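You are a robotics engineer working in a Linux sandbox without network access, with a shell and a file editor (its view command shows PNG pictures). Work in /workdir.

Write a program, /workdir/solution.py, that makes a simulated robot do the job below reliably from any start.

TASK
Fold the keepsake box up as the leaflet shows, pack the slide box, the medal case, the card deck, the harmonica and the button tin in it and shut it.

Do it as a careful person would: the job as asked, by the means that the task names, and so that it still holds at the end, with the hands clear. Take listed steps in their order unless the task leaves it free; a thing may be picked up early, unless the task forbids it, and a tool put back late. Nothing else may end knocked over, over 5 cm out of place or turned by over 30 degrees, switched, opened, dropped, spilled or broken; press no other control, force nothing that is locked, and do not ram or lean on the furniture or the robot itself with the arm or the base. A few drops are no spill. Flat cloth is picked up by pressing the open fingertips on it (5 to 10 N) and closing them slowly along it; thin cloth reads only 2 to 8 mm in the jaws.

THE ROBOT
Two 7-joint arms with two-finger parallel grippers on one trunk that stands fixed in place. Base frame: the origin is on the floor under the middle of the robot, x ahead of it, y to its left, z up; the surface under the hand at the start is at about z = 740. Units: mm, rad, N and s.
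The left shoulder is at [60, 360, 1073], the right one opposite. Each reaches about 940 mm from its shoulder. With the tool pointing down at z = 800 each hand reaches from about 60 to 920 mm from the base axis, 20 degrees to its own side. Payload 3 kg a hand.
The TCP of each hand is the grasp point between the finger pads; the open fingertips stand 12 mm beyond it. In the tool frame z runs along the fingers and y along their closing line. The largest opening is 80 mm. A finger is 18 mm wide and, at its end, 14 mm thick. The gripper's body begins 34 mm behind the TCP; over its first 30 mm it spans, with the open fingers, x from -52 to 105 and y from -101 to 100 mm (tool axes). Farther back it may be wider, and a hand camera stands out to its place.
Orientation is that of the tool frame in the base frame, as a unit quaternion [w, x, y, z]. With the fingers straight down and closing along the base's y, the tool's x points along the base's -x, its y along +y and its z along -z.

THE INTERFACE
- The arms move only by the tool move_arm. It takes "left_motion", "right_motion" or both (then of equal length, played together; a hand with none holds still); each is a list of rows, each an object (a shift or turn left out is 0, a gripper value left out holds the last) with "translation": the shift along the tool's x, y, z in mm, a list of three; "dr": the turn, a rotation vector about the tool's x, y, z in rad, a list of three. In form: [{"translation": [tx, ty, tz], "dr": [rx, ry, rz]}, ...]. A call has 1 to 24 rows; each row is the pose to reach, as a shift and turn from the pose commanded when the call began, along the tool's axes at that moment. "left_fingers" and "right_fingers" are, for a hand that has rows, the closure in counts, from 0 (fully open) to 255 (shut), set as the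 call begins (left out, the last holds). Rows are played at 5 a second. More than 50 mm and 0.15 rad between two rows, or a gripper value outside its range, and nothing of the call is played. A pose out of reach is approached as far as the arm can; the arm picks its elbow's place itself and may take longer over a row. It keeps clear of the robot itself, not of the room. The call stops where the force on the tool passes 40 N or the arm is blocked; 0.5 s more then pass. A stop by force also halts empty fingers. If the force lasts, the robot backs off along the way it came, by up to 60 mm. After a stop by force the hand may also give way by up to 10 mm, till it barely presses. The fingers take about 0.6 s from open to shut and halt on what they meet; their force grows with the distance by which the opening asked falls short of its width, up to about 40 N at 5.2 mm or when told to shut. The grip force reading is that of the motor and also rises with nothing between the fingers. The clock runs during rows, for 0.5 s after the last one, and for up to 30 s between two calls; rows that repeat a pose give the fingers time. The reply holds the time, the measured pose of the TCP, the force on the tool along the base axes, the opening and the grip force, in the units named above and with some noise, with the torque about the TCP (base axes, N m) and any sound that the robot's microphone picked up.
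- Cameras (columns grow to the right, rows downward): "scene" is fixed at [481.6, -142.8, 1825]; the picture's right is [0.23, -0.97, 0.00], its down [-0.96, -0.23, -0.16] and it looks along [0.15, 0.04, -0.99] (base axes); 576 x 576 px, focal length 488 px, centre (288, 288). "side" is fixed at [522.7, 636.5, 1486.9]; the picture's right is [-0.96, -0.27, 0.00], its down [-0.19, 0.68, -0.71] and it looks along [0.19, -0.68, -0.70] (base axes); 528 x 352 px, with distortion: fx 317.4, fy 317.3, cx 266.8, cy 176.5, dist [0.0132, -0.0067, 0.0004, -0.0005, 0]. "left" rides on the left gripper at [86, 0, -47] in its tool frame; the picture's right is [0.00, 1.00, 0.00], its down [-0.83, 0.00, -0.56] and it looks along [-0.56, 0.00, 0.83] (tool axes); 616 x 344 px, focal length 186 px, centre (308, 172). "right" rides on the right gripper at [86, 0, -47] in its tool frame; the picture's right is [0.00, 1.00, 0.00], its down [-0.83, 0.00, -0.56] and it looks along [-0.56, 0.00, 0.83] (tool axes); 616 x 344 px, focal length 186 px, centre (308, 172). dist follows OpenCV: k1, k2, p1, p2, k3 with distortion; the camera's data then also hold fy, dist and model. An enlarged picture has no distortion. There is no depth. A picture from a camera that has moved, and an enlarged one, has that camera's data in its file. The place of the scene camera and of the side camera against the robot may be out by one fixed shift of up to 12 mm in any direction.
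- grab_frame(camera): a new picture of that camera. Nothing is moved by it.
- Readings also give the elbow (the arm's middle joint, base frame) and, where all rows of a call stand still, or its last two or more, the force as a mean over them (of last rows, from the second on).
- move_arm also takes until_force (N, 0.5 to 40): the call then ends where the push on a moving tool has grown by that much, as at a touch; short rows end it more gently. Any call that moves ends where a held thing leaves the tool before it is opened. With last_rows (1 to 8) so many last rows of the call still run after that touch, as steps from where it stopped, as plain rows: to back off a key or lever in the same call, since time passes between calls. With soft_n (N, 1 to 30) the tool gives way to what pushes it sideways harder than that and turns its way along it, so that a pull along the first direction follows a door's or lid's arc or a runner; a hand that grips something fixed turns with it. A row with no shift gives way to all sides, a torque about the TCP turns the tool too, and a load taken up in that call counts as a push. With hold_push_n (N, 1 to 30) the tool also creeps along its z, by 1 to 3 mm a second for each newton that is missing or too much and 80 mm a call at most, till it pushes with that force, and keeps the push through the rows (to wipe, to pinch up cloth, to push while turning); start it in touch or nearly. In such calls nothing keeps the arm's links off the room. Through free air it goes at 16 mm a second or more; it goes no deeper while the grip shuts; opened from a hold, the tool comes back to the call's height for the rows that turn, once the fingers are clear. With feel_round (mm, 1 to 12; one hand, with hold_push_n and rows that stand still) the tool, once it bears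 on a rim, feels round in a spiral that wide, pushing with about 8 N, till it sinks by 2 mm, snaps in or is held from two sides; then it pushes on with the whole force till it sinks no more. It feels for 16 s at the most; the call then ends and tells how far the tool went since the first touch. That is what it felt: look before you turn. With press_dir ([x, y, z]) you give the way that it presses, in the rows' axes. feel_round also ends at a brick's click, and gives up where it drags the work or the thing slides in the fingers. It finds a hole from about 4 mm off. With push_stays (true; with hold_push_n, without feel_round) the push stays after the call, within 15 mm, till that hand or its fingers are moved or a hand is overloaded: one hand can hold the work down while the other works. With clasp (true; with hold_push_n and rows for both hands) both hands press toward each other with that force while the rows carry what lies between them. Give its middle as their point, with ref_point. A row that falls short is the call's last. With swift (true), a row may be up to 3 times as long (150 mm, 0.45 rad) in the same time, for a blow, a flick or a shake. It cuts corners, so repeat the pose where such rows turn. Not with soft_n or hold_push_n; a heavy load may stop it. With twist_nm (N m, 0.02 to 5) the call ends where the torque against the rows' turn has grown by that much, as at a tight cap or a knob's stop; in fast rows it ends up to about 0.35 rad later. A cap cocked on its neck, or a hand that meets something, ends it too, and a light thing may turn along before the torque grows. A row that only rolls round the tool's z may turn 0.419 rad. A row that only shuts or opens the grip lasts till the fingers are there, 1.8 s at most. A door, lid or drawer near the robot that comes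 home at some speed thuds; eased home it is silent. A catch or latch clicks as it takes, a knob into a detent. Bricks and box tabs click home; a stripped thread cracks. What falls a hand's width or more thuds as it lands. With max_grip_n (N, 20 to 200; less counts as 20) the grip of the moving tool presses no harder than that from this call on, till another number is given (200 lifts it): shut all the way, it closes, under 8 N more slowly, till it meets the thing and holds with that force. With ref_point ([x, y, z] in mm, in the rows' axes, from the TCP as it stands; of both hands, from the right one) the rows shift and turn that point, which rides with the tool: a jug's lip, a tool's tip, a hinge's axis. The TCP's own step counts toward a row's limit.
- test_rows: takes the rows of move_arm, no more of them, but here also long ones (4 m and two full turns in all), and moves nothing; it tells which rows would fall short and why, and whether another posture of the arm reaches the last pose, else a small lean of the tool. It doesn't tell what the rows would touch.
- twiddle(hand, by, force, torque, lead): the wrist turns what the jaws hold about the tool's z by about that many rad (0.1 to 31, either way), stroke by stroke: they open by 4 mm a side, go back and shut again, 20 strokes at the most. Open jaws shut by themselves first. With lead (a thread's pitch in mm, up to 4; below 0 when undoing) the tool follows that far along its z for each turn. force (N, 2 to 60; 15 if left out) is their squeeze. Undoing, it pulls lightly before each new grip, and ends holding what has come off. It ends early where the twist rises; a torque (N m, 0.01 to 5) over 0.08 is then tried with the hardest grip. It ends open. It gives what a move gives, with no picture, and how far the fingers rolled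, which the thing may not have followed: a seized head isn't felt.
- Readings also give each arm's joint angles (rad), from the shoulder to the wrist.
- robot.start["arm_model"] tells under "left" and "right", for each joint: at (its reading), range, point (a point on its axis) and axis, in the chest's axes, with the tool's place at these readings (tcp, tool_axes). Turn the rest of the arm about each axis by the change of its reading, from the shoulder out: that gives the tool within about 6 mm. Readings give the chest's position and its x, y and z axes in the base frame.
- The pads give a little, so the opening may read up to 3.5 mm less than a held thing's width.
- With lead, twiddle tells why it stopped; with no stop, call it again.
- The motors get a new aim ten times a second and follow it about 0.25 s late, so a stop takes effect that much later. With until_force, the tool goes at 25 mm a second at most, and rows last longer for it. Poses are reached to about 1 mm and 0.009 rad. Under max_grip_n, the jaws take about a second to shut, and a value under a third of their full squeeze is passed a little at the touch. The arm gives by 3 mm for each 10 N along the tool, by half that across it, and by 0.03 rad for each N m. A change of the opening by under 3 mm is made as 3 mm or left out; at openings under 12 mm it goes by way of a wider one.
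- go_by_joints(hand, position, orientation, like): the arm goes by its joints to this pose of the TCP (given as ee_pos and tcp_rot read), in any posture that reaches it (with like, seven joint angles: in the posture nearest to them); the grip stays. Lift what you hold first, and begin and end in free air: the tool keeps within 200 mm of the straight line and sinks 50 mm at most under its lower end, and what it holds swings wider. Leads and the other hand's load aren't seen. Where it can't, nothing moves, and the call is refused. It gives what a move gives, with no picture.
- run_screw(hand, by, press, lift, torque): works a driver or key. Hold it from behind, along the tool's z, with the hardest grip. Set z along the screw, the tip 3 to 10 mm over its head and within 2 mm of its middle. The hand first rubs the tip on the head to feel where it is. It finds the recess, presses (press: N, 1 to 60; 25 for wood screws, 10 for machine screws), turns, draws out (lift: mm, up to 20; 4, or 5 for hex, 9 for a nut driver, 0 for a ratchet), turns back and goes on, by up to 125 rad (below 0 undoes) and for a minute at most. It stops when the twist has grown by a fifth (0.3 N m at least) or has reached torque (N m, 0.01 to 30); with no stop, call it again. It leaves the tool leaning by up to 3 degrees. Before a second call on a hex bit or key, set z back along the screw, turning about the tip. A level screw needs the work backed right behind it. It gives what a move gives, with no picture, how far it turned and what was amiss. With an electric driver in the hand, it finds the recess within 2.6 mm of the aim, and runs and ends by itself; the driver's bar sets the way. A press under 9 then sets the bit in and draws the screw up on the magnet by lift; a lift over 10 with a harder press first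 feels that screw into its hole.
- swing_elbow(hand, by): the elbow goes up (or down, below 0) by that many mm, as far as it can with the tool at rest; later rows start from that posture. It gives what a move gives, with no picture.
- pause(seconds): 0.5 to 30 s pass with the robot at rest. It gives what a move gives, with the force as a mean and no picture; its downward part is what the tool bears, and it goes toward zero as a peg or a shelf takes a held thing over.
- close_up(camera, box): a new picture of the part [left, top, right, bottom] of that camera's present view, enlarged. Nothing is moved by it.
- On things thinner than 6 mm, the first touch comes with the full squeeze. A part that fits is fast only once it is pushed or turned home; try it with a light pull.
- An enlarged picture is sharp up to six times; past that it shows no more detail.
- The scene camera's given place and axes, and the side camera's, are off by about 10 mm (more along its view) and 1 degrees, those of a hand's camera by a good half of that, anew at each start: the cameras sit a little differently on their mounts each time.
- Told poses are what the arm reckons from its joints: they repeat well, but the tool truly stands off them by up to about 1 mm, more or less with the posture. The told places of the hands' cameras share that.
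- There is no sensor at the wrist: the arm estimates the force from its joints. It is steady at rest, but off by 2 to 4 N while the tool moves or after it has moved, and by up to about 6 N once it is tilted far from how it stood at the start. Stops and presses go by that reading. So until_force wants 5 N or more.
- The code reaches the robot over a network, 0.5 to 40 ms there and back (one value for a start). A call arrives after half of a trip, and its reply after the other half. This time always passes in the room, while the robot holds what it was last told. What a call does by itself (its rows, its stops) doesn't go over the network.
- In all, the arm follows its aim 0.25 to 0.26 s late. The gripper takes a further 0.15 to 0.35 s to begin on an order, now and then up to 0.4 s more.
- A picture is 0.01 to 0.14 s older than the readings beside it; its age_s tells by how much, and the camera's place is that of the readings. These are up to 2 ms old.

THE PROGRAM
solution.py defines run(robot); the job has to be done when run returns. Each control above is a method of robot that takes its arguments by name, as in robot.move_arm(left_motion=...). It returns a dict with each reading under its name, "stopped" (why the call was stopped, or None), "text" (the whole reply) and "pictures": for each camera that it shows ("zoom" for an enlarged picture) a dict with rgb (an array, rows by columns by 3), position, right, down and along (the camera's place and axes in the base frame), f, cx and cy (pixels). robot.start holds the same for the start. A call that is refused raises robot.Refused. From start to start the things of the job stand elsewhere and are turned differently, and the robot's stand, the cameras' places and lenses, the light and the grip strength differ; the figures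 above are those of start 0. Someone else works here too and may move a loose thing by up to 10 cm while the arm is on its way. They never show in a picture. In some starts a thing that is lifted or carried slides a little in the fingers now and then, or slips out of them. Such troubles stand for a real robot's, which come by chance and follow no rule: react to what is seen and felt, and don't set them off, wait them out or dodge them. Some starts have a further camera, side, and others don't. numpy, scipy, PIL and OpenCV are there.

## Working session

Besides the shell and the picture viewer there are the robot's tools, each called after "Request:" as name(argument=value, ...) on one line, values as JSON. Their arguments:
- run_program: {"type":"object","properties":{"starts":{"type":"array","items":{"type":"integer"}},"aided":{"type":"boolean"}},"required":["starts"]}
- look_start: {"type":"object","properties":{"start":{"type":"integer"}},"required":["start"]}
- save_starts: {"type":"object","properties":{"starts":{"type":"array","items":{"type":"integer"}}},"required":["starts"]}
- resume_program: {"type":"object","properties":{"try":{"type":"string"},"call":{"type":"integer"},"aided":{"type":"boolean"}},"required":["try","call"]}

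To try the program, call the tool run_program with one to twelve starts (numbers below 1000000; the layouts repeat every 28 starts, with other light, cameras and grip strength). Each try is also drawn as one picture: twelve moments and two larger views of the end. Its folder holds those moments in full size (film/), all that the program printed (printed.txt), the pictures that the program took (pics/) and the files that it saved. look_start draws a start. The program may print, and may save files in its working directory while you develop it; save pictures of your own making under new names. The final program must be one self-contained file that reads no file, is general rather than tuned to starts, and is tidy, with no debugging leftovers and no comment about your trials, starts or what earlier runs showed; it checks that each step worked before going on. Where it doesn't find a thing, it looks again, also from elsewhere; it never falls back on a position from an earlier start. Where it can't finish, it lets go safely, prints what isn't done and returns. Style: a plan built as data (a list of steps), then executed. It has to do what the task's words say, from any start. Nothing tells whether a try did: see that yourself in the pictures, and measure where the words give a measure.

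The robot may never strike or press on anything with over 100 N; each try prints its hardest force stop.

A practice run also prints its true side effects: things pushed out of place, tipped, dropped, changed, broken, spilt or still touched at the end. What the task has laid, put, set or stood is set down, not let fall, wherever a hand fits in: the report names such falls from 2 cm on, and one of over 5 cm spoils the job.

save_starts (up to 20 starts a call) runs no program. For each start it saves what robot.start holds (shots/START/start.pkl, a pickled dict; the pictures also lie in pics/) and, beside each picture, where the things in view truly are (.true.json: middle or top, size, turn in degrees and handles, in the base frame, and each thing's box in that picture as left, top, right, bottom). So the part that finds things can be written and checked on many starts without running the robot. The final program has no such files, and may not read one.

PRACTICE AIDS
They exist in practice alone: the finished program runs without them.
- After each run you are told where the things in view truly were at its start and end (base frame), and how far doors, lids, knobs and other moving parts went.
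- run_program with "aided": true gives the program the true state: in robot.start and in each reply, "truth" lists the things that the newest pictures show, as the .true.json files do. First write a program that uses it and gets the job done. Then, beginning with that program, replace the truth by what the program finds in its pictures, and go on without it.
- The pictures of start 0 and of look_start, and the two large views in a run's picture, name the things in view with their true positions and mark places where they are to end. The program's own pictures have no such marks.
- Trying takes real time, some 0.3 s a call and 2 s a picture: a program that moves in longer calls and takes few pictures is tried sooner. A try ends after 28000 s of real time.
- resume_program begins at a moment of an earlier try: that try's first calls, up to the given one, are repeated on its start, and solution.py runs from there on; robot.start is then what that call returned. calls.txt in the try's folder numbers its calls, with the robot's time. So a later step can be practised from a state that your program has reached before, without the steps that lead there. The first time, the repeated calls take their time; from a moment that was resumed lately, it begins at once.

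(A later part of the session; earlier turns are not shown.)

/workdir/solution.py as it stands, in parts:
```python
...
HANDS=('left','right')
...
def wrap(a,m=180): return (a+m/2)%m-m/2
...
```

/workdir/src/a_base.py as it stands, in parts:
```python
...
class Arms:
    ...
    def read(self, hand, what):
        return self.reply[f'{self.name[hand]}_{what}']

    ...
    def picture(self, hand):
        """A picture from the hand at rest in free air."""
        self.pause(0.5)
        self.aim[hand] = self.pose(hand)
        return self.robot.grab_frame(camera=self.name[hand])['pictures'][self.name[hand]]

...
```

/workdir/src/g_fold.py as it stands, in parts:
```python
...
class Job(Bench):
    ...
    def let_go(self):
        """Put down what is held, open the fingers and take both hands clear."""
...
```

```bash
cd /workdir; cat src/g_fold.py
```

```text
def along_front(angle):
    """The direction, as (y, z), of a front panel that has been raised by angle."""
    return unit(180 - angle)


class Job(Bench):
    """The steps of the leaflet, and the packing."""

    def raise_panel(self, hand, name, aim, least):
        """Fold a panel up till it stays at about aim, and at least at least."""
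        spans = {name: (-4, 124)}
        if name.endswith('side'):
            spans.update({name.replace('side', end + ' ear'): (-48, 4) for end in ('front', 'back')})

        def poses():
            crease = Crease(self.blank, name, hand)
            return [crease.above(-170, 82), crease.above(-5, 72)]

        goal, swept = aim / SET, None
        for _ in range(14):
            self.arms.park(OTHER[hand])
            self.look(hand, poses, spans, gap=80)
            crease = Crease(self.blank, name, hand)
            if crease.angle > least:
                return
            if swept == goal:
                goal = min(goal + (aim - crease.angle) / SET, 178)
            before = self.blank.state[:3].copy()
            self.settle(leeway=25 if reach(hand, crease.origin) < REACH - 15 else 12)
            if (self.blank.state[:3] != before).any():
                swept = None
                continue
            pinch = Pinch(self.arms, hand, crease, self.gain[hand])
            try:
                swept = pinch.sweep(goal) if crease.length * unit(crease.angle)[1] > 20.5 else pinch.climb()
            except Stopped:
                swept = None
            pinch.leave()
        raise GiveUp(f'the {name} does not stay up')

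    def crease_sides(self):
        """Press both side walls far over, so that they stay upright."""
        self.settle(leeway=25)
        self.hold_down('left', 0, 240)
        for name in ('far side', 'near side'):
            def poses():
                crease = Crease(self.blank, name, 'right')
                return [crease.above(-150, 90), crease.above(0, 85)]

            spans = {name: (40, 124), **{name.replace('side', end + ' ear'): (-56, 4) for end in ('front', 'back')}}
            self.look('right', poses, spans, gap=0)
            for goal in (160, 164, 168):
                if self.blank[name] < 90:
                    self.press_over('right', Crease(self.blank, name, 'right'), goal)
                    self.look('right', poses, spans)
            if self.blank[name] < 84:
                raise GiveUp(f'the {name} leans out')
        self.release()

    def press_over(self, hand, crease, goal, most=31):
        """Push a standing wall inward with shut fingers, then press on its edge till it is at goal."""
        arms = self.arms

        def pose(angle, radius, off=0.0):
            out, height = radius * unit(angle) + (HALF_CARD + off) * unit(angle - 90)
            return crease.pose(crease.point(out, HALF_CARD + height), 0, 0)

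        start = pose(crease.angle, 43, 11)
        arms.move(hand, [raised(start, 45), start])
        zero = arms.force(hand)
        arms.move(hand, [pose(90, 43), pose(105, 43), pose(120, 46), pose(130, 52), pose(135, 56)], step=8)
        for _ in range(14):
            height = arms.pose(hand)[0][2] - TIP - TABLE - 2.8
            angle = 180 - np.degrees(np.arcsin(np.clip(height / crease.length, 0, 1)))
            if angle > goal:
                break
            shift = arms.trim(hand, zero + most * UP, 3.5)
            lead = (crease.point(crease.length * unit(angle + 3)[0] + FINGER - 5, 0) - arms.pose(hand)[0]) @ crease.out
            arms.move(hand, [(arms.aim[hand][0] + shift + (np.clip(lead, -3, 3) - shift @ crease.out) * crease.out,
                              crease.level)] * 3)
        arms.pause(4)
        arms.move(hand, [pose(back, 50) for back in (140, 125, 110, 95, 80)], step=6)
        arms.rise(hand, 45)

    def fold_ears(self, end, aim):
        """Swing the two ears of one end in, while the other hand keeps the blank down."""
        hand, sign = ('left', 1) if end == 'back' else ('right', -1)
        self.settle(leeway=20)
        self.arms.park(hand)
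        self.hold_down(OTHER[hand], 0, -135 if end == 'back' else 220)
        for side, across in (('far', 1), ('near', -1)):
            name = f'{side} {end} ear'

            def pose(angle, off=0.0):
                rotation = self.blank.axes @ rx(-20 * sign) @ DOWN
                along, normal = unit(angle - 90), unit(angle)
                spot = (42 if angle > 0 else 30) * along - (HALF_CARD + off) * normal
                spot[0] -= HALF_FINGER * np.clip(5 * normal[0], -1, 1)
                if angle < 0:
                    spot[0] = 57 * along[0] - HALF_CARD - HALF_FINGER - off
                point = self.blank.point(across * (101.6 - spot[0]), sign * (103.2 - spot[1]), 20)
                return tip_pose(point, rotation, y=-sign * FINGER)

            def poses():
                return [self.hover(across * 90, sign * 110, 110)]

            for attempt in range(4):
                self.look(hand, poses, {name: (-56, 100), f'{side} side': (70, 110)}, gap=0)
                if self.blank[name] > 45:
                    break
                if attempt == 3:
                    raise GiveUp(f'the {name} does not stay in')
                first = min(self.blank[name] - 6, -10)
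                self.arms.move(hand, [raised(pose(first, 6), 60), pose(first, 6)])
                goal = aim / SET
                path = (first / 2, 1, 10, 20, 30, 45, 60, 75, 90, 105, 120, 135, goal)
                self.arms.move(hand, [pose(angle) for angle in path], step=7)
                self.arms.pause(4)
                self.arms.move(hand, [pose(angle) for angle in (130, 110, 90, 75)], step=8)
                self.arms.rise(hand, 60)
                self.blank[name] = aim
            self.blank[name] = aim
        self.arms.park(hand)
        self.release()

    def look_at_front(self):
        spans = {'front wall': (-2, 94), 'inner wall': (0, 110)}
        self.look('right', lambda: [self.hover(0, -240, 100), self.hover(0, -140, 130)], spans, gap=50)

    def raise_front(self):
        """Lift the front wall, with the standing inner wall as its handle."""
        arms, blank = self.arms, self.blank
        self.settle(leeway=20)
        arms.park('right')
        self.hold_down('left', 0, 85, 28)
        for attempt in range(4):
            self.look_at_front()
            if blank['front wall'] > 30:
                return
            low = blank['front wall']
            slope = low + blank['wall top'] + blank['inner wall']

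            def pose(angle, out=0.0):
                handle = slope + (102 - slope) * (angle - low) / (88 - low)
                y, z = [-106.5, HALF_CARD] + 57.6 * along_front(angle) + (30 + out) * along_front(handle)
                return blank.point(0, y, z), blank.axes @ rx(90 - handle) @ DOWN

            arms.move('right', [raised(pose(low, 45), 30), pose(low, 45), pose(low)], gap=44)
            arms.grip('right', 0, rows=6, max_grip_n=20)
            if 1 < arms.gap('right') < 6:
                arms.move('right', [pose(angle) for angle in np.linspace(low, 88, 8)], step=4)
                arms.pause(4)
                arms.move('right', [pose(75), pose(62)], step=5)
                blank['front wall'], blank['inner wall'] = 48, 35
            arms.grip('right', 40, max_grip_n=200)
            arms.rise('right', 60)
        raise GiveUp('the front wall does not stay up')

    def roll_pose(self, wall, roll, radius, lean):
        """The pose and gap at which the inner finger has rolled the inner wall over by roll."""
        slope = wall + roll
        contact = ([0, HALF_CARD] + 51.1 * along_front(wall) + 6.5 * along_front(wall + roll * (0.15 + roll / 514))
                   + radius * along_front(slope) + HALF_CARD * along_front(slope - 90))
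        if slope < 180 - lean:
            contact += FINGER * (along_front(slope) - along_front(180 - lean))
        gap = min(52, (contact[0] + HALF_CARD) / unit(lean)[0]) if roll > 70 else 52
        point = self.blank.point(0, contact[0] - 106.5, contact[1])
        return tip_pose(point, self.blank.axes @ rx(lean) @ DOWN, y=gap / 2), gap

    def lock_front(self):
        """Roll the inner wall over the ears, and press its tabs into their slots."""
        arms, blank = self.arms, self.blank
        path = ((50, 45, 30, 32), (70, 46, 30, 32), (86, 48, 30, 32), (88, 62, 28.5, 32), (89, 76, 28, 32),
                (89, 90, 28, 32), (89, 105, 28, 24), (89, 120, 28, 16), (90, 135, 29, 9), (90, 143, 30, 6),
                (90, 150, 31, 3), (90, 156, 32, 0), (90, 162, 32, 0), (90, 168, 33, 0), (90, 174, 33, 0),
                (90, 180, 33, 0))
        for attempt in range(4):
            if not self.holder:
                self.raise_front()
            pose, gap = self.roll_pose(25, 45, 30, 32)
            arms.move('right', [(pose[0] + blank.axes @ [0, -20, 70], pose[1]), pose], gap)
            zero, clicks = arms.force('right'), arms.clicks
            for stage in path:
                pose, gap = self.roll_pose(*stage)
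                arms.move('right', [pose], gap, step=5, swing=3.5)
            self.seat_tabs(zero)
            arms.rise('right', 70)
            blank['front wall'], blank['wall top'], blank['inner wall'] = 89, 87, 93
            self.look('right', lambda: [self.hover(0, -240, 100), self.hover(0, -140, 130)], {'front wall': (30, 94)})
            if blank['front wall'] > 82 and arms.clicks > clicks:
                self.release()
                return
        raise GiveUp('the tabs of the front wall do not catch')

    def seat_tabs(self, zero):
        """Astride the double wall, press its top down with the palm till the tabs click home."""
        arms = self.arms
        clicks = arms.clicks

        def palm(gap, force, dwell):
            arms.move('right', [self.hover(0, -103.2, 19)] * 4, gap, step=4)
            arms.move('right', [self.hover(0, -103.2, 12)], step=4)
            arms.bear('right', zero + force * UP, limit=3)
            arms.pause(dwell)

        for attempt in range(3):
            palm(13.5, 29, 3)
            palm(10, 30, 1)
            palm(30, 32, 3)
            if arms.clicks > clicks + 1:
                break
        arms.move('right', [self.hover(0, -103.2, 19)], step=4)

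    # ---- packing

    def is_packed(self, name):
        corners = self.blank.local(body(name, self.places[name]))
        return bool((abs(corners[:, :2]) < 104).all())

    def pack(self, name):
        """Lay a keepsake in its place in the box."""
        arms, blank = self.arms, self.blank
        x, y, yaw = THINGS[name].spot
        for _ in range(6):
            hand = self.approach(name)
            if not self.take(hand, name):
                continue

            def pose(height=0.0):
                return self.hover(x, y, 12 + height, -yaw * SIDE[hand])

            arms.shift(hand, 15 * UP, step=8)
            self.look(hand, lambda: [pose(60)])
            if not self.holds(hand, name):
                self.held = None
                self.seek(name)
                continue
            arms.move(hand, [pose(58)])
            if not self.lower(hand, name, pose()):
                raise Stopped(f'the {name} does not go down in the box')
            self.places[name] = np.append(blank.point(x, y)[:2], blank.yaw + yaw)
            if not self.sight(name, [self.view(hand)], lambda spot: self.floor_at(spot) > 0, 3.0):
                self.seek(name)
            if self.is_packed(name):
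                return
        raise GiveUp(f'the {name} is not in the box')

    # ---- the lid

    def turn_tray_to_lid(self):
        """Draw the box along by its front wall, to where both hands reach the lid."""
        arms, blank = self.arms, self.blank
        self.work.state[:3] = max(620.0, self.edge + 95), -205.0, 0.0
        arms.park('left')
        for _ in range(4):
            self.look('right', lambda: [self.hover(0, -103.2, 120)], gap=34)
            if max(np.linalg.norm(blank.point(0, y) - self.work.point(0, y)) for y in (-100, 350)) < 15:
                return
            arms.move('right', [self.hover(0, -103.2, 70), self.hover(0, -103.2, 38)])
            arms.grip('right', 0, rows=6, max_grip_n=20)
            if 6 < arms.gap('right') < 13:
                blank.state[:3] = self.work.state[:3]
                arms.move('right', [self.hover(0, -103.2, 38)], step=12, swing=2)
            arms.grip('right', 34, max_grip_n=200)
            arms.rise('right', 60)
        raise GiveUp('the box cannot be drawn along')

    def lid_point(self, back, lid, length):
        """The point (y, z) that lies at length along the lid."""
        return [106.5, HALF_CARD] + 51.1 * unit(back) + length * unit(back + lid)

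    def backing(self, x, y, z, lean):
        """The left hand's pose for leaning its shut fingers on the box from behind."""
        return tip_pose(self.blank.point(x, y, z), self.blank.axes @ rx(-lean) @ rz(-90) @ DOWN, x=-HALF_FINGER)

    def raise_lid(self):
        """Stand the back wall and the lid up, with the flap as a handle, and back them with the left hand."""
        arms, blank = self.arms, self.blank
        arms.park('left')
        self.look('right', lambda: [self.hover(-60, 200, 130, 30)], {'flap': (30, 110)}, gap=50)
        low = blank['back wall'] + blank['lid']
        slope = low + blank['flap'] - 75

        def pose(back, out=0.0):
            lean = slope + (50 - slope) * (back - low) / (88 - low)
            y, z = self.lid_point(back, 10 * min(1, (back - low) / 25), 203.5) + (30 + out) * unit(90 + lean)
            return blank.point(-30, y, z), blank.axes @ rx(lean) @ ry(-15) @ DOWN

        arms.move('right', [pose(low, 70), pose(low)])
        arms.grip('right', 0, rows=6, max_grip_n=20)
        if not 1 < arms.gap('right') < 7:
            raise Stopped('the flap is not in the fingers')
        arms.move('right', [pose(back) for back in np.linspace(low, 88, 16)[1:]], step=12)
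        arms.move('left', [self.backing(-65, 220, 130, 55)], gap=0)
        arms.move('left', [self.backing(-65, 120, 112, 55), self.backing(-65, 102.5, 112, 55)], step=12)
        arms.pause(2)
        arms.grip('right', 60, max_grip_n=200)
        arms.move('right', [pose(88, 55)], gap=80)
        blank['back wall'], blank['lid'], blank['flap'] = 87, 10, 45

    def straddle(self, lid, flap, back=45.0, gap=None, lean=None):
        """The right hand's pose and gap with one fingertip on the lid and the other on the flap."""
        on_lid = self.lid_point(88, lid, 203 - back) + HALF_CARD * unit(lid - 2)
        on_flap = self.lid_point(88, lid, 203) + 22 * unit(88 + lid + flap) + HALF_CARD * unit(lid + flap - 2)
        gap = gap or float(np.linalg.norm(on_lid - on_flap))
        lean = heading(on_lid - on_flap) if lean is None else lean
        return tip_pose(self.blank.point(35, *on_lid), self.blank.axes @ rx(lean) @ DOWN, y=gap / 2), gap

    def shut_lid(self):
        """Bring the lid down, tuck its flap in behind the front wall and press it flush."""
        arms, blank = self.arms, self.blank
        start, _ = self.straddle(1, 105, 18, 80, -8)
        arms.move('right', [raised(start, 70)])
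        arms.move('right', [start] + [self.straddle(lid, 105, 18 + lid / 5, 80, -8)[0] for lid in (8, 16, 24, 32)], step=12)
        arms.move('left', [self.backing(-65, 122, 112, 55), self.backing(30, 122, 40, 35),
                           self.backing(30, 109.3, 40, 35)], step=12)
        arms.move('right', [self.straddle(lid, 105, 25, 80, -10)[0] for lid in (40, 48, 56, 62, 68, 73)], step=12)
        for lid, flap in ((73, 15), (73, 35), (73, 55), (73, 75), (73, 92), (74, 112), (78, 110), (81, 106), (83, 101)):
            pose, gap = self.straddle(lid, flap)
            arms.move('right', [pose] * 2, gap, step=10, swing=3.5)
        pose, gap = self.straddle(83, 101, gap=gap + 8)
        arms.move('right', [pose] * 3, gap)
        arms.rise('right', 45)
        arms.move('right', [self.hover(0, -60, 125)], gap=0)
        arms.move('right', [self.hover(0, -60, 85)])
        arms.touch('right', self.hover(0, -60, 53), 14)
        arms.pause(4)
        arms.rise('right', 60)
        arms.shift('left', blank.axes @ [0, 60, 0])
        arms.park('left')
        blank['back wall'], blank['lid'], blank['flap'] = 88, 92, 87
        self.look('right', lambda: [self.hover(-110, 0, 120)], {'lid': (40, 96)})
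        if blank['back wall'] + blank['lid'] < 177:
            raise GiveUp('the lid does not stay shut')

    def let_go(self):
        """Put down what is held, open the fingers and take both hands clear."""
        arms = self.arms
        for hand in HANDS:
            try:
                if self.held and self.held[0] == hand and self.holds(hand, self.held[1]):
                    name = self.held[1]
                    self.put_down(hand, name, self.places[name], clearance=62)
                if arms.gap(hand) > 1:
                    arms.grip(hand, min(80, arms.gap(hand) + 12), max_grip_n=200)
                arms.lift(hand, 130)
            except (Stopped, GiveUp):
                continue
        self.held = self.holder = None

    def stand_clear(self):
        for hand in HANDS:
            self.arms.park(hand)


PLAN = [
    ('find the blank', Job.find_blank),
    ('tune the left camera', Job.tune_camera, 'left'),
    ('tune the right camera', Job.tune_camera, 'right'),
    ('find the keepsakes', Job.survey),
    ('make room', Job.clear_way),
    ('slide the blank into reach', Job.settle),
    ('raise the far side wall', Job.raise_panel, 'right', 'far side', 73, 62),
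    ('raise the near side wall', Job.raise_panel, 'right', 'near side', 73, 62),
    ('crease the side walls upright', Job.crease_sides),
    ('fold the back ears in', Job.fold_ears, 'back', 88),
    ('fold the front ears in', Job.fold_ears, 'front', 85),
    ('crease the inner wall', Job.raise_panel, 'right', 'inner wall', 72, 58),
    ('raise the front wall', Job.raise_front),
    ('roll the inner wall into its slots', Job.lock_front),
    ('raise the far wing', Job.raise_panel, 'left', 'far wing', 97, 91),
    ('raise the near wing', Job.raise_panel, 'left', 'near wing', 97, 91),
    ('raise the flap', Job.raise_panel, 'left', 'flap', 58, 48),
    *[(f'pack the {name}', Job.pack, name) for name in THINGS],
    ('draw the box along', Job.turn_tray_to_lid),
    ('raise the back wall and the lid', Job.raise_lid),
    ('shut the lid', Job.shut_lid),
    ('take the hands clear', Job.stand_clear),
]


def carry_out(job, action, arguments, tries=3):
    """Do one step; where a move of it is stopped, let go and begin it anew."""
    for _ in range(tries):
        try:
            return action(job, *arguments)
        except Stopped as stop:
            why = stop
            job.let_go()
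    raise GiveUp(why)


def run(robot):
    job = Job(robot)
    for number, (_, action, *arguments) in enumerate(PLAN):
        try:
            carry_out(job, action, arguments)
        except (GiveUp, robot.Refused) as why:
            job.let_go()
            print(f'Gave up: {why}. Not done: ' + '; '.join(step[0] for step in PLAN[number:]))
            return
    print('The box is folded, packed and shut.')
```

```bash
cd /workdir; ls dev tmp | head -150; cat dev/b.sh dev/last.sh; sed -n 1,140p dev/lib.py; ls runs/079_start10; head -c 2500 shots/10/pics/*scene.true.json
```

```text
dev:
b.sh
e1.py
e10.py
e11.py
e12.py
e13.py
e14.py
e15.py
e16.py
e17.py
e18.py
e19.py
e2.py
e20.py
e21.py
e22.py
e23.py
e24.py
e25.py
e26.py
e27.py
e28.py
e29.py
e3.py
e30.py
e31.py
e4.py
e5.py
e6.py
e7.py
e8.py
e9.py
fold.py
kin.py
last.sh
lib.py
mont.py

tmp:
__pycache__
col.py
full.py
geo.py
k1.py
k2.py
lay.py
m.png
m1.png
m2.png
mont.py
r2.py
rect.py
v.png
v0.py
v1.py
v2.py
#!/bin/bash
cd /workdir/dev; cat lib.py "$@" > ../solution.py; python3 -m py_compile ../solution.py
#!/bin/bash
ls -d /workdir/runs/* | sort | tail -${1:-1} | head -1
import numpy as np, time
from scipy.spatial.transform import Rotation as Rot
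np.set_printoptions(precision=1,suppress=True,linewidth=160)
def rz(a): return Rot.from_euler('z',a,degrees=True).as_matrix()
def rv(axis,a): 
    axis=np.array(axis,float); return Rot.from_rotvec(axis/np.linalg.norm(axis)*np.radians(a)).as_matrix()
DOWN=np.diag([-1.,1.,-1.])
def quat2R(q): return Rot.from_quat([q[1],q[2],q[3],q[0]]).as_matrix()
def R2quat(R):
    q=Rot.from_matrix(R).as_quat(); return [float(q[3]),float(q[0]),float(q[1]),float(q[2])]
HANDS=('left','right')
class Bot:
    def __init__(s,robot):
        s.r=robot; s.last=robot.start; s.cmd={}; s.truth={}; s.n=0; s.strict=True
        s.take(robot.start)
        for h in HANDS: s.cmd[h]=s.pose(h)
    def take(s,r):
        if 'left_ee_pos' in r: s.last=r
        for t in r.get('truth',[]) or []: s.truth[t['name']]=t
        if r.get('truth'): s.fresh={t['name']:t for t in r['truth']}
        return r
    def call(s,name,**kw):
        s.n+=1
        return s.take(getattr(s.r,name)(**kw))
    def pose(s,h): return np.array(s.last[h+'_ee_pos'],float),quat2R(s.last[h+'_tcp_rot'])
    def force(s,h): return np.array(s.last[h+'_contact_force'],float)
    def gap(s,h): return s.last[h+'_finger_gap']
    def interp(s,paths,step,astep):
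        hs=list(paths); cur={h:s.cmd[h] for h in hs}; out={h:[] for h in hs}
        for k in range(len(paths[hs[0]])):
            n=1
            for h in hs:
                p,R=paths[h][k]
                n=max(n,int(np.ceil(np.linalg.norm(p-cur[h][0])/step-1e-6)),int(np.ceil(Rot.from_matrix(cur[h][1].T@R).magnitude()/astep-1e-6)))
            for h in hs:
                p,R=paths[h][k]; p0,R0=cur[h]; w=Rot.from_matrix(R0.T@R).as_rotvec()
                for i in range(1,n+1): out[h].append((p0+(p-p0)*i/n,R0@Rot.from_rotvec(w*i/n).as_matrix()))
                cur[h]=(np.array(p,float),R)
        return out
    def rows(s,h,poses):
        p0,R0=s.cmd[h]
        return [{'translation':[float(v) for v in R0.T@(p-p0)],'dr':[float(v) for v in Rot.from_matrix(R0.T@R).as_rotvec()]} for p,R in poses]
    def move(s,paths,grip=None,step=45,astep=0.14,**kw):
        paths={h:[(np.array(p,float),R) for p,R in v] for h,v in paths.items()}
        P=s.interp(paths,step,astep); N=len(next(iter(P.values())))
        for i in range(0,N,20):
            a=dict(kw)
            for h in P:
                a[h+'_motion']=s.rows(h,P[h][i:i+20])
                if grip and h in grip: a[h+'_fingers']=int(round(255*(1-grip[h]/80)))
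            r=s.call('move_arm',**a)
            for k in range(3):
                if 'held thing left' not in (r['stopped'] or ''): break
                for h in P:
                    s.cmd[h]=s.pose(h); rest=P[h][i:i+20]
                    j=int(np.argmin([np.linalg.norm(p-s.cmd[h][0])+100*np.linalg.norm(R-s.cmd[h][1]) for p,R in rest]))
                    a[h+'_motion']=s.rows(h,rest[j:] if len(P)==1 else rest[-1:]*3)
                r=s.call('move_arm',**a)
            if 'hold_push_n' in kw and not r['stopped']:
                for h in P: s.cmd[h]=P[h][i:i+20][-1]
            elif r['stopped'] or 'soft_n' in kw:
                for h in P: s.cmd[h]=s.pose(h)
                if r['stopped']:
                    if 'until_force' in kw: return r
                    print('  [stop]',s.n,r['stopped'][:110])
                    if s.strict: raise Fail()
                    return r
            else:
                for h in P:
                    s.cmd[h]=P[h][i:i+20][-1]
                    if any(k.startswith(h) and 'out of reach' in k for k in r):
                        print('  [short]',h,s.pose(h)[0]-s.cmd[h][0],[k+':'+str(v) for k,v in r.items() if k not in s.r.start and 'allow' not in k]); s.cmd[h]=s.pose(h)
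                        if i+20<N: raise Fail()
        return r
    def rise(s,h,d,gap=None,R=None,**kw):
        p,R0=s.cmd[h]; P=s.interp({h:[(p+np.array(d,float),R0 if R is None else R)]},45,0.14)[h]
        a={h+'_motion':s.rows(h,P+P[-1:])}
        if gap is not None: a[h+'_fingers']=int(round(255*(1-gap/80)))
        r=s.call('move_arm',**a,**kw); s.cmd[h]=s.pose(h)
        if r['stopped']: print('  [stop]',r['stopped'][:110])
        return r
    def go(s,h,p,R=None,gap=None,**kw):
        return s.move({h:[(p,s.cmd[h][1] if R is None else R)]},None if gap is None else {h:gap},**kw)
    def st(s,tag,h):
        p,R=s.pose(h)
        print(f'#{s.n} {tag} {h} p',p,'err',p-s.cmd[h][0],'F',s.force(h),'gap',s.gap(h),'t',s.last['time_s'])
    def A(s,n): return s.fresh.get(n if n.startswith('keep') else 'keepsake box '+n,{}).get('now',float('nan'))
    def angles(s):
        return {n[13:]:t['now'] for n,t in s.fresh.items() if 'now' in t}
class Box:
    def __init__(s,b):
        t=b.truth['keepsake box']; s.c=np.array([t['centre'][0],t['centre'][1],740.]); s.yaw=t['yaw']; s.R=rz(s.yaw)
    def P(s,x,y,z): return s.c+s.R@np.array([x,y,z],float)
    def loc(s,p): return s.R.T@(np.array(p)-s.c)
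    def O(s,a): return s.R@rz(a)@DOWN
def tcp(tip,R): return np.array(tip,float)-12*R[:,2]
def snap(b,cam='side',box=None):
    r=b.call('grab_frame',camera=cam) if box is None else b.call('close_up',camera=cam,box=box)
    t=b.fresh.get('keepsake box',{})
    print(f'#{b.n} snap',t.get('centre'),t.get('yaw'),t.get('tilt'),{k:v for k,v in b.angles().items() if abs(v)>0.4})
    return r
def zoom(b,cam,p,half):
    c=b.r.start['pictures'][cam]; d=np.array(p)-c['position']; z=d@c['along']
    u=c['cx']+c['f']*(d@c['right'])/z; v=c['cy']+c['f']*(d@c['down'])/z; H,W=c['rgb'].shape[:2]
    w=half*c['f']/z; h=w*H/W
    return snap(b,cam,[int(max(0,u-w)),int(max(0,v-h)),int(min(W,u+w)),int(min(H,v+h))])
def ang(b):
    t=b.fresh.get('keepsake box',{})
    return ' '.join(f'{v:.0f}' for v in list(t.get('centre',[]))+[t.get('yaw',0),t.get('tilt',0)])+' | '+' '.join(f"{k.replace('left ','L').replace('right ','R').replace(' ','')}={v:.0f}" for k,v in b.angles().items() if abs(v)>0.4)
def line(b,tag,h):
    p,R=b.pose(h); print(f'#{b.n} {tag} F',b.force(h),ang(b))
def press(b,h,n=20):
    R=b.cmd[h][1]
    r=b.move({h:[b.cmd[h]]*6},hold_push_n=n,push_stays=True,press_dir=[float(v) for v in R.T@np.array([0,0,-1.])])
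    b.st('press',h)
class Hinge:
    def __init__(s,B,o,udir,sign):
        s.o=B.P(o[0],o[1],0); s.u=B.R@np.array([udir[0],udir[1],0.]); s.sign=sign
        y=s.u*sign; z=np.array([0,0,-1.]); s.R0=np.array([np.cross(y,z),y,z]).T
        s.ax=np.cross(s.u,[0,0,1.])
    def R(s,h): return rv(s.ax,h)@s.R0
    def corner(s,g): return np.array([0,-s.sign*(g/2+13.5),11.7])
    def pose(s,D,g,h,z=3):
        R=s.R(h)
        return s.o-s.u*D+np.array([0,0,z])-R@s.corner(g),R
SH={'left':np.array([60,360,1073.]),'right':np.array([60,-360,1073.])}
def vd(b,h,k=0.15):
    d=SH[h]-b.cmd[h][0]; d[2]=0; d=k*d/np.linalg.norm(d)+[0,0,-1.]
    return [float(v) for v in b.cmd[h][1].T@d/np.linalg.norm(d)]
def rep(b,tag,h):
    print(f'#{b.n} {tag} z{b.pose(h)[0][2]-740:.1f} F',np.round(b.force(h)).astype(int),'T',np.round(b.last[h+'_wrist_torque'],1).tolist(),f'g{b.gap(h):.1f} gf{b.last[h+"_finger_force"]:.0f}',ang(b))
def hp(b,h,poses,n=22,gap=None,**kw):
    return b.move({h:poses},None if gap is None else {h:gap},hold_push_n=n,press_dir=vd(b,h),**kw)
calls.txt
film
film.png
pics
printed.txt
solution.py
{"time_s": 0.0, "things": [{"name": "keepsake box", "centre": [622.0, -43.0, 741.0], "size": [203.0, 213.0, 3.0], "yaw": -4.0, "tilt": 0, "foot_top_z": [740.0, 743.0], "box": [212, 212, 328, 325]}, {"name": "slide box", "centre": [656.0, 464.0, 750.0], "size": [75.0, 54.0, 21.0], "yaw": 52.0, "tilt": 0, "foot_top_z": [740.0, 761.0], "box": [54, 167, 84, 203]}, {"name": "keepsake box inside", "top": [622.0, -42.0, 743.0], "size": [176.0, 176.0], "yaw": -4.0}, {"name": "medal case", "centre": [811.0, 419.0, 750.0], "size": [70.0, 44.0, 20.0], "yaw": -10.0, "tilt": 0, "foot_top_z": [740.0, 760.0], "box": [98, 116, 130, 151]}, {"name": "card deck", "centre": [537.0, -503.0, 749.0], "size": [88.0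, 56.0, 18.0], "yaw": -175.0, "tilt": 0, "foot_top_z": [740.0, 758.0], "box": [448, 346, 463, 385]}, {"name": "harmonica", "centre": [652.0, -360.0, 749.0], "size": [100.0, 27.0, 19.0], "yaw": 114.0, "tilt": 0, "foot_top_z": [740.0, 759.0], "box": [380, 289, 424, 305]}, {"name": "button tin", "centre": [883.0, -291.0, 750.0], "size": [50.0, 50.0, 20.0], "yaw": -138.0, "tilt": 0, "foot_top_z": [740.0, 760.0], "box": [392, 186, 414, 208]}, {"name": "keepsake box inner wall", "centre": [607.0, -232.0, 741.0], "handles": [[606.0, -250.0, 741.0]], "moves": "turns", "axis": [-1.0, 0.08, 0.0], "pivot": [609.0, -207.0, 741.0], "now": 0.0, "shut_open": [90.0, 0.0], "box": [319, 256, 369, 337]}, {"name": "keepsake box left front ear", "centre": [485.0, -166.0, 741.0], "handles": [[494.0, -189.0, 741.0]], "moves": "turns", "axis": [-1.0, 0.08, 0.0], "pivot": [487.0, -137.0, 741.0], "now": -0.0, "shut_open": [90.0, 0.0], "box": [287, 325, 317, 350]}, {"name": "keepsake box wall top", "centre": [610.0, -204.0, 741.0], "moves": "turns", "axis": [-1.0, 0.08, 0.0], "pivot": [610.0, -201.0, 741.0], "now": -0.0, "shut_open": [90.0, 0.0], "box": [317, 255, 350, 333]}, {"name": "keepsake box left back ear", "centre": [505.0, 97.0, 741.0], "handles": [[517.0, 119.0, 741.0]], "moves": "turns", "axis": [1.0, -0.08, 0.0], "pivot": [502.0, 69.0, 741.0], "now": 0.0, "shut_open": [90.0, 0.0], "box": [184, 282, 213, 309]}, {"name": "keepsake box back wall", "centre": [632.0, 88.0, 741.0], "moves": "turns", "axis": [1.0, -0.08, 0.0], "pivot": [630.0, 63.0, 741.0], "now": -0.0, "shut_open": [90.0, 0.0], "box": [192, 204, 246, 289]}, {"name": "keepsake box front wall", "centre": [612.0, -175.0, 741.0], "moves": "turns", "axis": [-1.0, 0.08, 0.0], "pivot": [614.0, -150.0, 741.0], "now": -0.0, "shut_op
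```

```bash
cd /workdir; ls runs/079_start10/pics | head; head -5 runs/079_start10/calls.txt | cut -c1-300; tail -3 runs/079_start10/calls.txt | cut -c1-300; python3 - <<'E'
import json
t=json.load(open('shots/10/pics/000_scene.true.json'))
for x in t['things']: print({k:v for k,v in x.items() if k in('name','now','axis','centre','yaw')})
import pickle
s=pickle.load(open('shots/10/start.pkl','rb'))
print(s.keys())
E
cat dev/kin.py | head -80
```

```text
1172_side.json
1172_side.png
1174_side.json
1174_side.png
1186_side.json
1186_side.png
1200_side.json
1200_side.png
1203_scene.json
1203_scene.png
1 2.0 s move_arm
2 2.0 s grab_frame
3 4.9 s move_arm
4 4.9 s grab_frame
5 5.8 s move_arm
1108 1550.1 s grab_frame
1109 1570.6 s pause
1110 1570.6 s grab_frame
{'name': 'keepsake box', 'centre': [622.0, -43.0, 741.0], 'yaw': -4.0}
{'name': 'slide box', 'centre': [656.0, 464.0, 750.0], 'yaw': 52.0}
{'name': 'keepsake box inside', 'yaw': -4.0}
{'name': 'medal case', 'centre': [811.0, 419.0, 750.0], 'yaw': -10.0}
{'name': 'card deck', 'centre': [537.0, -503.0, 749.0], 'yaw': -175.0}
{'name': 'harmonica', 'centre': [652.0, -360.0, 749.0], 'yaw': 114.0}
{'name': 'button tin', 'centre': [883.0, -291.0, 750.0], 'yaw': -138.0}
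{'name': 'keepsake box inner wall', 'centre': [607.0, -232.0, 741.0], 'axis': [-1.0, 0.08, 0.0], 'now': 0.0}
{'name': 'keepsake box left front ear', 'centre': [485.0, -166.0, 741.0], 'axis': [-1.0, 0.08, 0.0], 'now': -0.0}
{'name': 'keepsake box wall top', 'centre': [610.0, -204.0, 741.0], 'axis': [-1.0, 0.08, 0.0], 'now': -0.0}
{'name': 'keepsake box left back ear', 'centre': [505.0, 97.0, 741.0], 'axis': [1.0, -0.08, 0.0], 'now': 0.0}
{'name': 'keepsake box back wall', 'centre': [632.0, 88.0, 741.0], 'axis': [1.0, -0.08, 0.0], 'now': -0.0}
{'name': 'keepsake box front wall', 'centre': [612.0, -175.0, 741.0], 'axis': [-1.0, 0.08, 0.0], 'now': -0.0}
{'name': 'keepsake box left lid wing', 'centre': [524.0, 227.0, 741.0], 'axis': [0.08, 1.0, 0.0], 'now': 0.0}
{'name': 'keepsake box lid', 'centre': [641.0, 215.0, 741.0], 'axis': [1.0, -0.08, 0.0], 'now': 0.0}
{'name': 'keepsake box left side', 'centre': [495.0, -34.0, 741.0], 'axis': [0.08, 1.0, 0.0], 'now': 0.0}
dict_keys(['stopped', 'text', 'time_s', 'left_ee_pos', 'left_tcp_rot', 'left_contact_force', 'left_wrist_torque', 'left_finger_gap', 'left_finger_force', 'left_joint angles', 'left_elbow', 'right_ee_pos', 'right_tcp_rot', 'right_contact_force', 'right_wrist_torque', 'right_finger_gap', 'right_finger_force', 'right_joint angles', 'right_elbow', 'chest position', 'chest axes', 'pictures', 'arm_model'])
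import numpy as np,pickle
from scipy.spatial.transform import Rotation as Rot
np.set_printoptions(precision=2,suppress=True,linewidth=160)
def rz(a): return Rot.from_euler('z',a,degrees=True).as_matrix()
def rv(axis,a):
    axis=np.array(axis,float); return Rot.from_rotvec(axis/np.linalg.norm(axis)*np.radians(a)).as_matrix()
DOWN=np.diag([-1.,1.,-1.])
M=pickle.load(open('/workdir/shots/0/start.pkl','rb'))['arm_model']
def rod(a,t):
    K=np.array([[0,-a[2],a[1]],[a[2],0,-a[0]],[-a[1],a[0],0]]); return np.eye(3)+np.sin(t)*K+(1-np.cos(t))*K@K
class Arm:
    def __init__(s,h):
        m=M[h]; s.q0=np.array(m['at']); s.lim=np.array(m['range']); s.pt=np.array(m['point'])+[0,0,1073]; s.ax=np.array(m['axis']); s.ax/=np.linalg.norm(s.ax,axis=1)[:,None]
        s.tcp=np.array(m['tcp'])+[0,0,1073]; s.T=np.array(m['tool_axes']).T; s.h=h
    def fk(s,q):
        R=np.eye(3);t=np.zeros(3);P=[];A=[]
        for i in range(7):
            P.append(R@s.pt[i]+t);A.append(R@s.ax[i])
            Ri=rod(s.ax[i],q[i]-s.q0[i]); t=t+R@(s.pt[i]-Ri@s.pt[i]); R=R@Ri
        return R@s.tcp+t,R@s.T,np.array(P),np.array(A)
    def ik(s,p,R,q,it=60,null=0.15):
        q=np.array(q,float); mid=s.lim.mean(1); half=(s.lim[:,1]-s.lim[:,0])/2
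        for k in range(it):
            t,T,P,A=s.fk(q)
            e=np.r_[(p-t)/300,Rot.from_matrix(R@T.T).as_rotvec()]
            J=np.vstack([np.cross(A,t-P).T/300,A.T])
            Ji=J.T@np.linalg.inv(J@J.T+1e-3*np.eye(6))
            g=-((q-mid)/half)**5*(null if k<it-12 else 0)*3
            dq=Ji@e+(np.eye(7)-Ji@J)@g
            dq*=min(1,0.4/max(abs(dq).max(),1e-9))
            q=np.clip(q+dq,s.lim[:,0],s.lim[:,1])
        t,T,P,A=s.fk(q)
        err=np.linalg.norm(p-t)+300*Rot.from_matrix(R@T.T).magnitude()
        return q,err,np.minimum(q-s.lim[:,0],s.lim[:,1]-q)
    def spheres(s,q):
        t,T,P,A=s.fk(q); S=[]
        def cap(a,b,r):
            for u in np.linspace(0,1,max(2,int(np.linalg.norm(b-a)/30))): S.append(np.r_[a+(b-a)*u,r])
        cap(P[1],P[2],65);cap(P[3]-A[3]*50,P[3]+A[3]*50,65)
        e=P[4]-A[4]*np.sign(A[4]@(P[4]-P[3]))*384
        cap(e,P[4],62); cap(P[5]-A[5]*70,P[5]+A[5]*70,55)
        cap(t-T[:,2]*260,t-T[:,2]*130,52)
        for z in (-55,-75): cap(t+T@[0,-75,z],t+T@[0,75,z],30)
        cap(t+T@[90,0,-50],t+T@[20,0,-95],20);cap(t+T@[-38,0,-55],t+T@[-38,0,-85],18)
        return np.array(S)
ARM={h:Arm(h) for h in ('left','right')}
def clearance(ql,qr):
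    a=ARM['left'].spheres(ql);b=ARM['right'].spheres(qr)
    D=np.linalg.norm(a[:,None,:3]-b[None,:,:3],axis=2)-a[:,None,3]-b[None,:,3]
    i,j=np.unravel_index(D.argmin(),D.shape); return D.min(),a[i,:3],b[j,:3]
if __name__=='__main__':
    for h,q,p in (('left',[0.634, 0.73, 0.12, 1.51, -0.103, 0.906, 0.979],[591.4, -115.5, 875.8]),('right',[-0.159, 1.326, 0.935, 0.766, -0.929, 1.346, 0.248],[839.1, -197.5, 856.7])):
        print(ARM[h].fk(q)[0],p)
    print(clearance([0.634, 0.73, 0.12, 1.51, -0.103, 0.906, 0.979],[-0.159, 1.326, 0.935, 0.766, -0.929, 1.346, 0.248]))
    A=ARM['right']
    # min joint margin (deg) for right arm, tilt about y (outward +) and tilt about x (lean to the right +)
    for y in (-250,-100,50):
      for x in (470,620,780):
        print('pos',x,y)
        for tx in (0,25,45):
            row=[]
            for ty in (-60,-45,-30,-15,0,15,30,45,60):
                R=rv([1,0,0],tx)@rv([0,1,0],-ty)@DOWN
                q,e,m=A.ik(np.array([x,y,760.]),R,A.q0)
                row.append('  x ' if e>3 else f'{np.degrees(m[:6].min()):3.0f}{"abcdefg"[m[:6].argmin()]}')
            print('  lean',tx,' '.join(row))
```

```bash
mkdir -p /workdir/dev && cd /workdir && cat > dev/wrap.py <<'E'


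# ======================================================================= development wrapper
import pickle, time, base64, traceback
np.set_printoptions(precision=1, suppress=True, linewidth=200)
_LOG = open('log.txt', 'w')
_REC = open('rec.pkl', 'wb')
_G = {}
_ABBR = {'front wall': 'FW', 'wall top': 'WT', 'inner wall': 'IW', 'back wall': 'BW', 'lid': 'LID', 'flap': 'FL',
         'near side': 'NS', 'far side': 'FS', 'near front ear': 'nfe', 'far front ear': 'ffe', 'near back ear': 'nbe',
         'far back ear': 'fbe', 'near wing': 'NW', 'far wing': 'FWg'}


def _log(*a):
    p = _G['proxy']
    print(f"#{p.n} {p.t:.0f}s", *a, file=_LOG, flush=True)


def _rec(**k):
    pickle.dump(dict(k, n=_G['proxy'].n), _REC); _REC.flush()


class _Proxy:
    def __init__(s, robot, n):
        s.r, s.n, s.start, s.Refused, s.fresh, s.t = robot, n, robot.start, robot.Refused, {}, robot.start['time_s']
        s.take(robot.start)

    def take(s, r):
        s.t = r.get('time_s', s.t)
        if r.get('truth'):
            s.fresh = {t['name']: t for t in r['truth']}

    def __getattr__(s, name):
        f = getattr(s.r, name)

        def call(**kw):
            s.n += 1
            try:
                r = f(**kw)
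            except s.Refused as e:
                _log('REFUSED', name, e); raise
            s.take(r)
            extra = {k: v for k, v in r.items() if k not in s.start and k not in ('truth', 'text') and 'allow' not in k}
            if name == 'move_arm':
                h = 'left' if 'left_motion' in kw else 'right'
                _rec(kind='move', hand=h, t=s.t, pos=r[h + '_ee_pos'], rot=r[h + '_tcp_rot'], F=r[h + '_contact_force'], gap=r[h + '_finger_gap'],
                     gf=r[h + '_finger_force'], q={x: r[x + '_joint angles'] for x in HANDS}, truth=_tstr(), stopped=r['stopped'],
                     opts={k: v for k, v in kw.items() if 'motion' not in k}, rows=len(kw[h + '_motion']))
            if r.get('stopped'):
                _log('  STOP', name, r['stopped'][:140], '|', _tstr())
            if extra:
                _log('  extra', str(extra)[:260])
            return r
        return call


def _mirrored():
    return 'job' in _G and _G['job'].arms.flip[1, 1] < 0


def _true():
    f = _G['proxy'].fresh
    st = np.full(3 + len(HINGES), np.nan)
    m = _mirrored()
    if 'keepsake box' in f:
        t = f['keepsake box']
        st[:3] = t['centre'][0], t['centre'][1], t['yaw']
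        if m:
            st[1:3] = -st[1], wrap(180 - st[2])
    for h in HINGES:
        n = h.replace('near', 'right' if m else 'left').replace('far', 'left' if m else 'right').replace('wing', 'lid wing').replace('flap', 'lid flap')
        if 'keepsake box ' + n in f:
            st[INDEX[h]] = f['keepsake box ' + n]['now']
    return st


def _true_thing(name):
    t = _G['proxy'].fresh.get(name)
    if not t:
        return np.full(3, np.nan)
    return np.array([t['centre'][0], t['centre'][1], t['yaw']]) * ([1, -1, -1] if _mirrored() else 1)


def _tstr():
    t = _true()
    tilt = _G['proxy'].fresh.get('keepsake box', {}).get('tilt', 0)
    return f"T {t[0]:.0f} {t[1]:.0f} {t[2]:.0f} " + (f'tilt{tilt} ' if tilt else '') + ' '.join(f'{_ABBR[h]}={t[INDEX[h]]:.0f}' for h in HINGES if abs(t[INDEX[h]]) > 0.9)


def _cmp(state):
    t = _true()
    e = state - t
    return (f"at {state[0]:.0f} {state[1]:.0f} {state[2]:.1f} err {e[0]:.1f} {e[1]:.1f} {wrap(e[2]):.1f} | " +
            ' '.join(f'{_ABBR[h]}={state[INDEX[h]]:.0f}/{t[INDEX[h]]:.0f}' for h in HINGES if abs(t[INDEX[h]]) > 0.9 or abs(state[INDEX[h]]) > 0.9))


def _hook(cls, name, before=None, after=None):
    f = getattr(cls, name)

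    def g(self, *a, **k):
        ctx = before(self, *a, **k) if before else None
        r = f(self, *a, **k)
        if after:
            x = after(self, ctx, r, *a, **k)
            if x is not None:
                return x
        return r
    setattr(cls, name, g)


def _view_after(self, ctx, r, picture, camera, flip, tool, gap, load=()):
    self.n = _G['proxy'].n
    _rec(kind='view', picture={k: v for k, v in picture.items() if k != 'rgb'}, mount=camera.mount.copy(), cast=camera.cast.copy(), flip=flip, tool=tool,
         gap=gap, load=load, true=_true(), things={n: _true_thing(n) for n in THINGS})


_hook(View, '__init__', after=_view_after)
_fine = fine_fit


def fine_fit(*a, **k):
    r = _fine(*a, **k)
    _G.setdefault('shares', []).append(round(r[1], 2))
    return r


def _measure_before(self, views, spans=None):
    _G['shares'] = []
    return self.blank.state.copy(), time.process_time()


def _measure_after(self, ctx, ok, views, spans=None):
    _rec(kind='measure', views=[v.n for v in views], prior=ctx[0], spans=spans, state=self.blank.state.copy(), ok=ok, true=_true(), shares=_G['shares'])
    _log('  measure', 'ok' if ok else 'FAILED', _G['shares'], f'{time.process_time() - ctx[1]:.1f}s', _cmp(self.blank.state))
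    if CHEAT:
        t = _true()
        e = abs(self.blank.state - t)
        bad = e > np.r_[3, 3, 1.5, np.full(len(HINGES), 7)]
        if bad.any() or not ok:
            _log('  CHEAT', [(['x', 'y', 'yaw'] + HINGES)[i] for i in np.flatnonzero(bad)])
            self.blank.state = np.where(bad, t, self.blank.state)
            return True


_hook(Bench, 'measure', _measure_before, _measure_after)


def _sight_after(self, ctx, ok, name, views, allowed, floor=0.0):
    t = _true_thing(name)
    p = self.places.get(name, np.full(3, np.nan))
    _rec(kind='sight', views=[v.n for v in views], name=name, floor=floor, place=p, ok=ok, true=t, state=self.blank.state.copy(), before=ctx)
    _log('  sight', name, 'ok' if ok else 'FAILED', p, 'err', np.r_[p[:2] - t[:2], wrap(p[2] - t[2], 180)], _G.get('fits'))


def _sight_before(self, name, *a, **k):
    _G['fits'] = []
    return self.places.get(name)


_hook(Bench, 'sight', _sight_before, _sight_after)
_find = find_thing


def find_thing(*a, **k):
    r = _find(*a, **k)
    _G.setdefault('fits', []).append(round(r[1], 2))
    return r


def _clear(*a, **k):
    _G['shares'] = []


_hook(Bench, 'find_blank', _clear, lambda self, c, r: _log('  found', _G['shares'], _cmp(self.blank.state), 'gain', self.gain))
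_hook(Bench, 'tune_camera', _clear, lambda self, c, r, hand: _log('  tuned', hand, _G['shares'], _cmp(self.blank.state), 'mount', self.cameras[hand].mount.round(2).tolist(), 'cast', self.cameras[hand].cast.round(2).tolist()))
_hook(Bench, 'survey', None, lambda self, c, r: _log('  edge', self.edge, 'work', self.work.state[:3]))


def _trace(cls, name):
    def brief(a):
        return [np.round(x, 1).tolist() if isinstance(x, (np.ndarray, float)) else x for x in a if isinstance(x, (str, int, float, np.ndarray))]
    _hook(cls, name, lambda self, *a, **k: _log(' >', name, *brief(a)), lambda self, c, r, *a, **k: _log(' <', name, *brief([r]), _tstr()))


for _c, _names in TRACE(globals()):
    for _n in _names.split():
        _trace(_c, _n)


def _save(job, number):
    d = {k: v for k, v in job.__dict__.items() if k not in ('arms', 'cameras', 'blank', 'work')}
    _rec(kind='step', number=number, title=PLAN[number][0], job=d, blank=job.blank.state, work=job.work.state, cams={h: c.__dict__ for h, c in job.cameras.items()},
         arms={k: v for k, v in job.arms.__dict__.items() if k not in ('robot', 'reply')})


_carry = carry_out


def run(robot):
    saved = pickle.loads(base64.b64decode(RESUME)) if RESUME else None
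    proxy = _G['proxy'] = _Proxy(robot, saved['n'] if saved else 0)
    job = _G['job'] = Job(proxy)
    first = 0
    if saved:
        job.__dict__.update(saved['job']); job.arms.__dict__.update(saved['arms'])
        job.blank.state, job.work.state = saved['blank'], saved['work']
        for h in HANDS:
            job.cameras[h].__dict__.update(saved['cams'][h])
        titles = [s[0] for s in PLAN]
        first = titles.index(FROM or saved['title'])
    t0 = time.time()
    for number, (title, action, *arguments) in enumerate(PLAN):
        if number < first:
            continue
        _save(job, number)
        if UNTIL and title.startswith(UNTIL):
            print('until', title, f'call {proxy.n} t {proxy.t:.0f} real {time.time() - t0:.0f}'); return
        _log('STEP', number, title, f'(real {time.time() - t0:.0f})')
        try:
            _carry(job, getattr(Job, action.__name__), arguments)
        except (GiveUp, robot.Refused) as why:
            _log('GAVE UP', why)
            print('GAVE UP', title, why, f'call {proxy.n} t {proxy.t:.0f}')
            job.let_go()
            return
        except Exception:
            _log('CRASH', traceback.format_exc())
            print('CRASH', title, traceback.format_exc()[-400:])
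            return
    _log('DONE', _tstr())
    print('DONE', f'call {proxy.n} t {proxy.t:.0f} real {time.time() - t0:.0f}')
E
cat > dev/mk.py <<'E'
"""mk.py [until=TITLE] [cheat=1] [resume=RUN:STEPNO] [from=TITLE] [extra=file] -> solution.py with the dev wrapper"""
import sys,glob,pickle,base64,py_compile
a=dict(x.split('=',1) for x in sys.argv[1:])
src=''.join(open(f).read() for f in sorted(glob.glob('/workdir/src/[a-z]_*.py')))
def records(d):
    out=[]
    with open(d+'/rec.pkl','rb') as f:
        while True:
            try: out.append(pickle.load(f))
            except EOFError: return out
res=''
if 'resume' in a:
    run,step=a['resume'].split(':')
    d=glob.glob(f'/workdir/runs/{run}*')[0]
    r=[r for r in records(d) if r['kind']=='step' and r['number']==int(step)][0]
    print('resume',d.split('/')[-1],'call',r['n'],r['title'])
    res=base64.b64encode(pickle.dumps(r)).decode()
head=f"\n\nUNTIL={a.get('until','')!r}\nCHEAT={int(a.get('cheat',0))}\nFROM={a.get('from','')!r}\nRESUME={res!r}\n"
head+=open('/workdir/dev/trace.py').read()
extra=open('/workdir/dev/'+a['extra']).read() if 'extra' in a else ''
open(a.get('out','/workdir/solution.py'),'w').write(src+head+open('/workdir/dev/wrap.py').read()+extra)
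py_compile.compile(a.get('out','/workdir/solution.py'),doraise=True)
E
cat > dev/trace.py <<'E'
def TRACE(g):
    return [(g['Pinch'], 'climb sweep'), (g['Bench'], 'hold_down seek look_again draw_near take lower put_down spare_place'), (g['Job'], 'press_over seat_tabs let_go')]
E
python3 dev/mk.py "until=raise the far side"; wc solution.py
```

```text
 1858  9802 83509 solution.py
```

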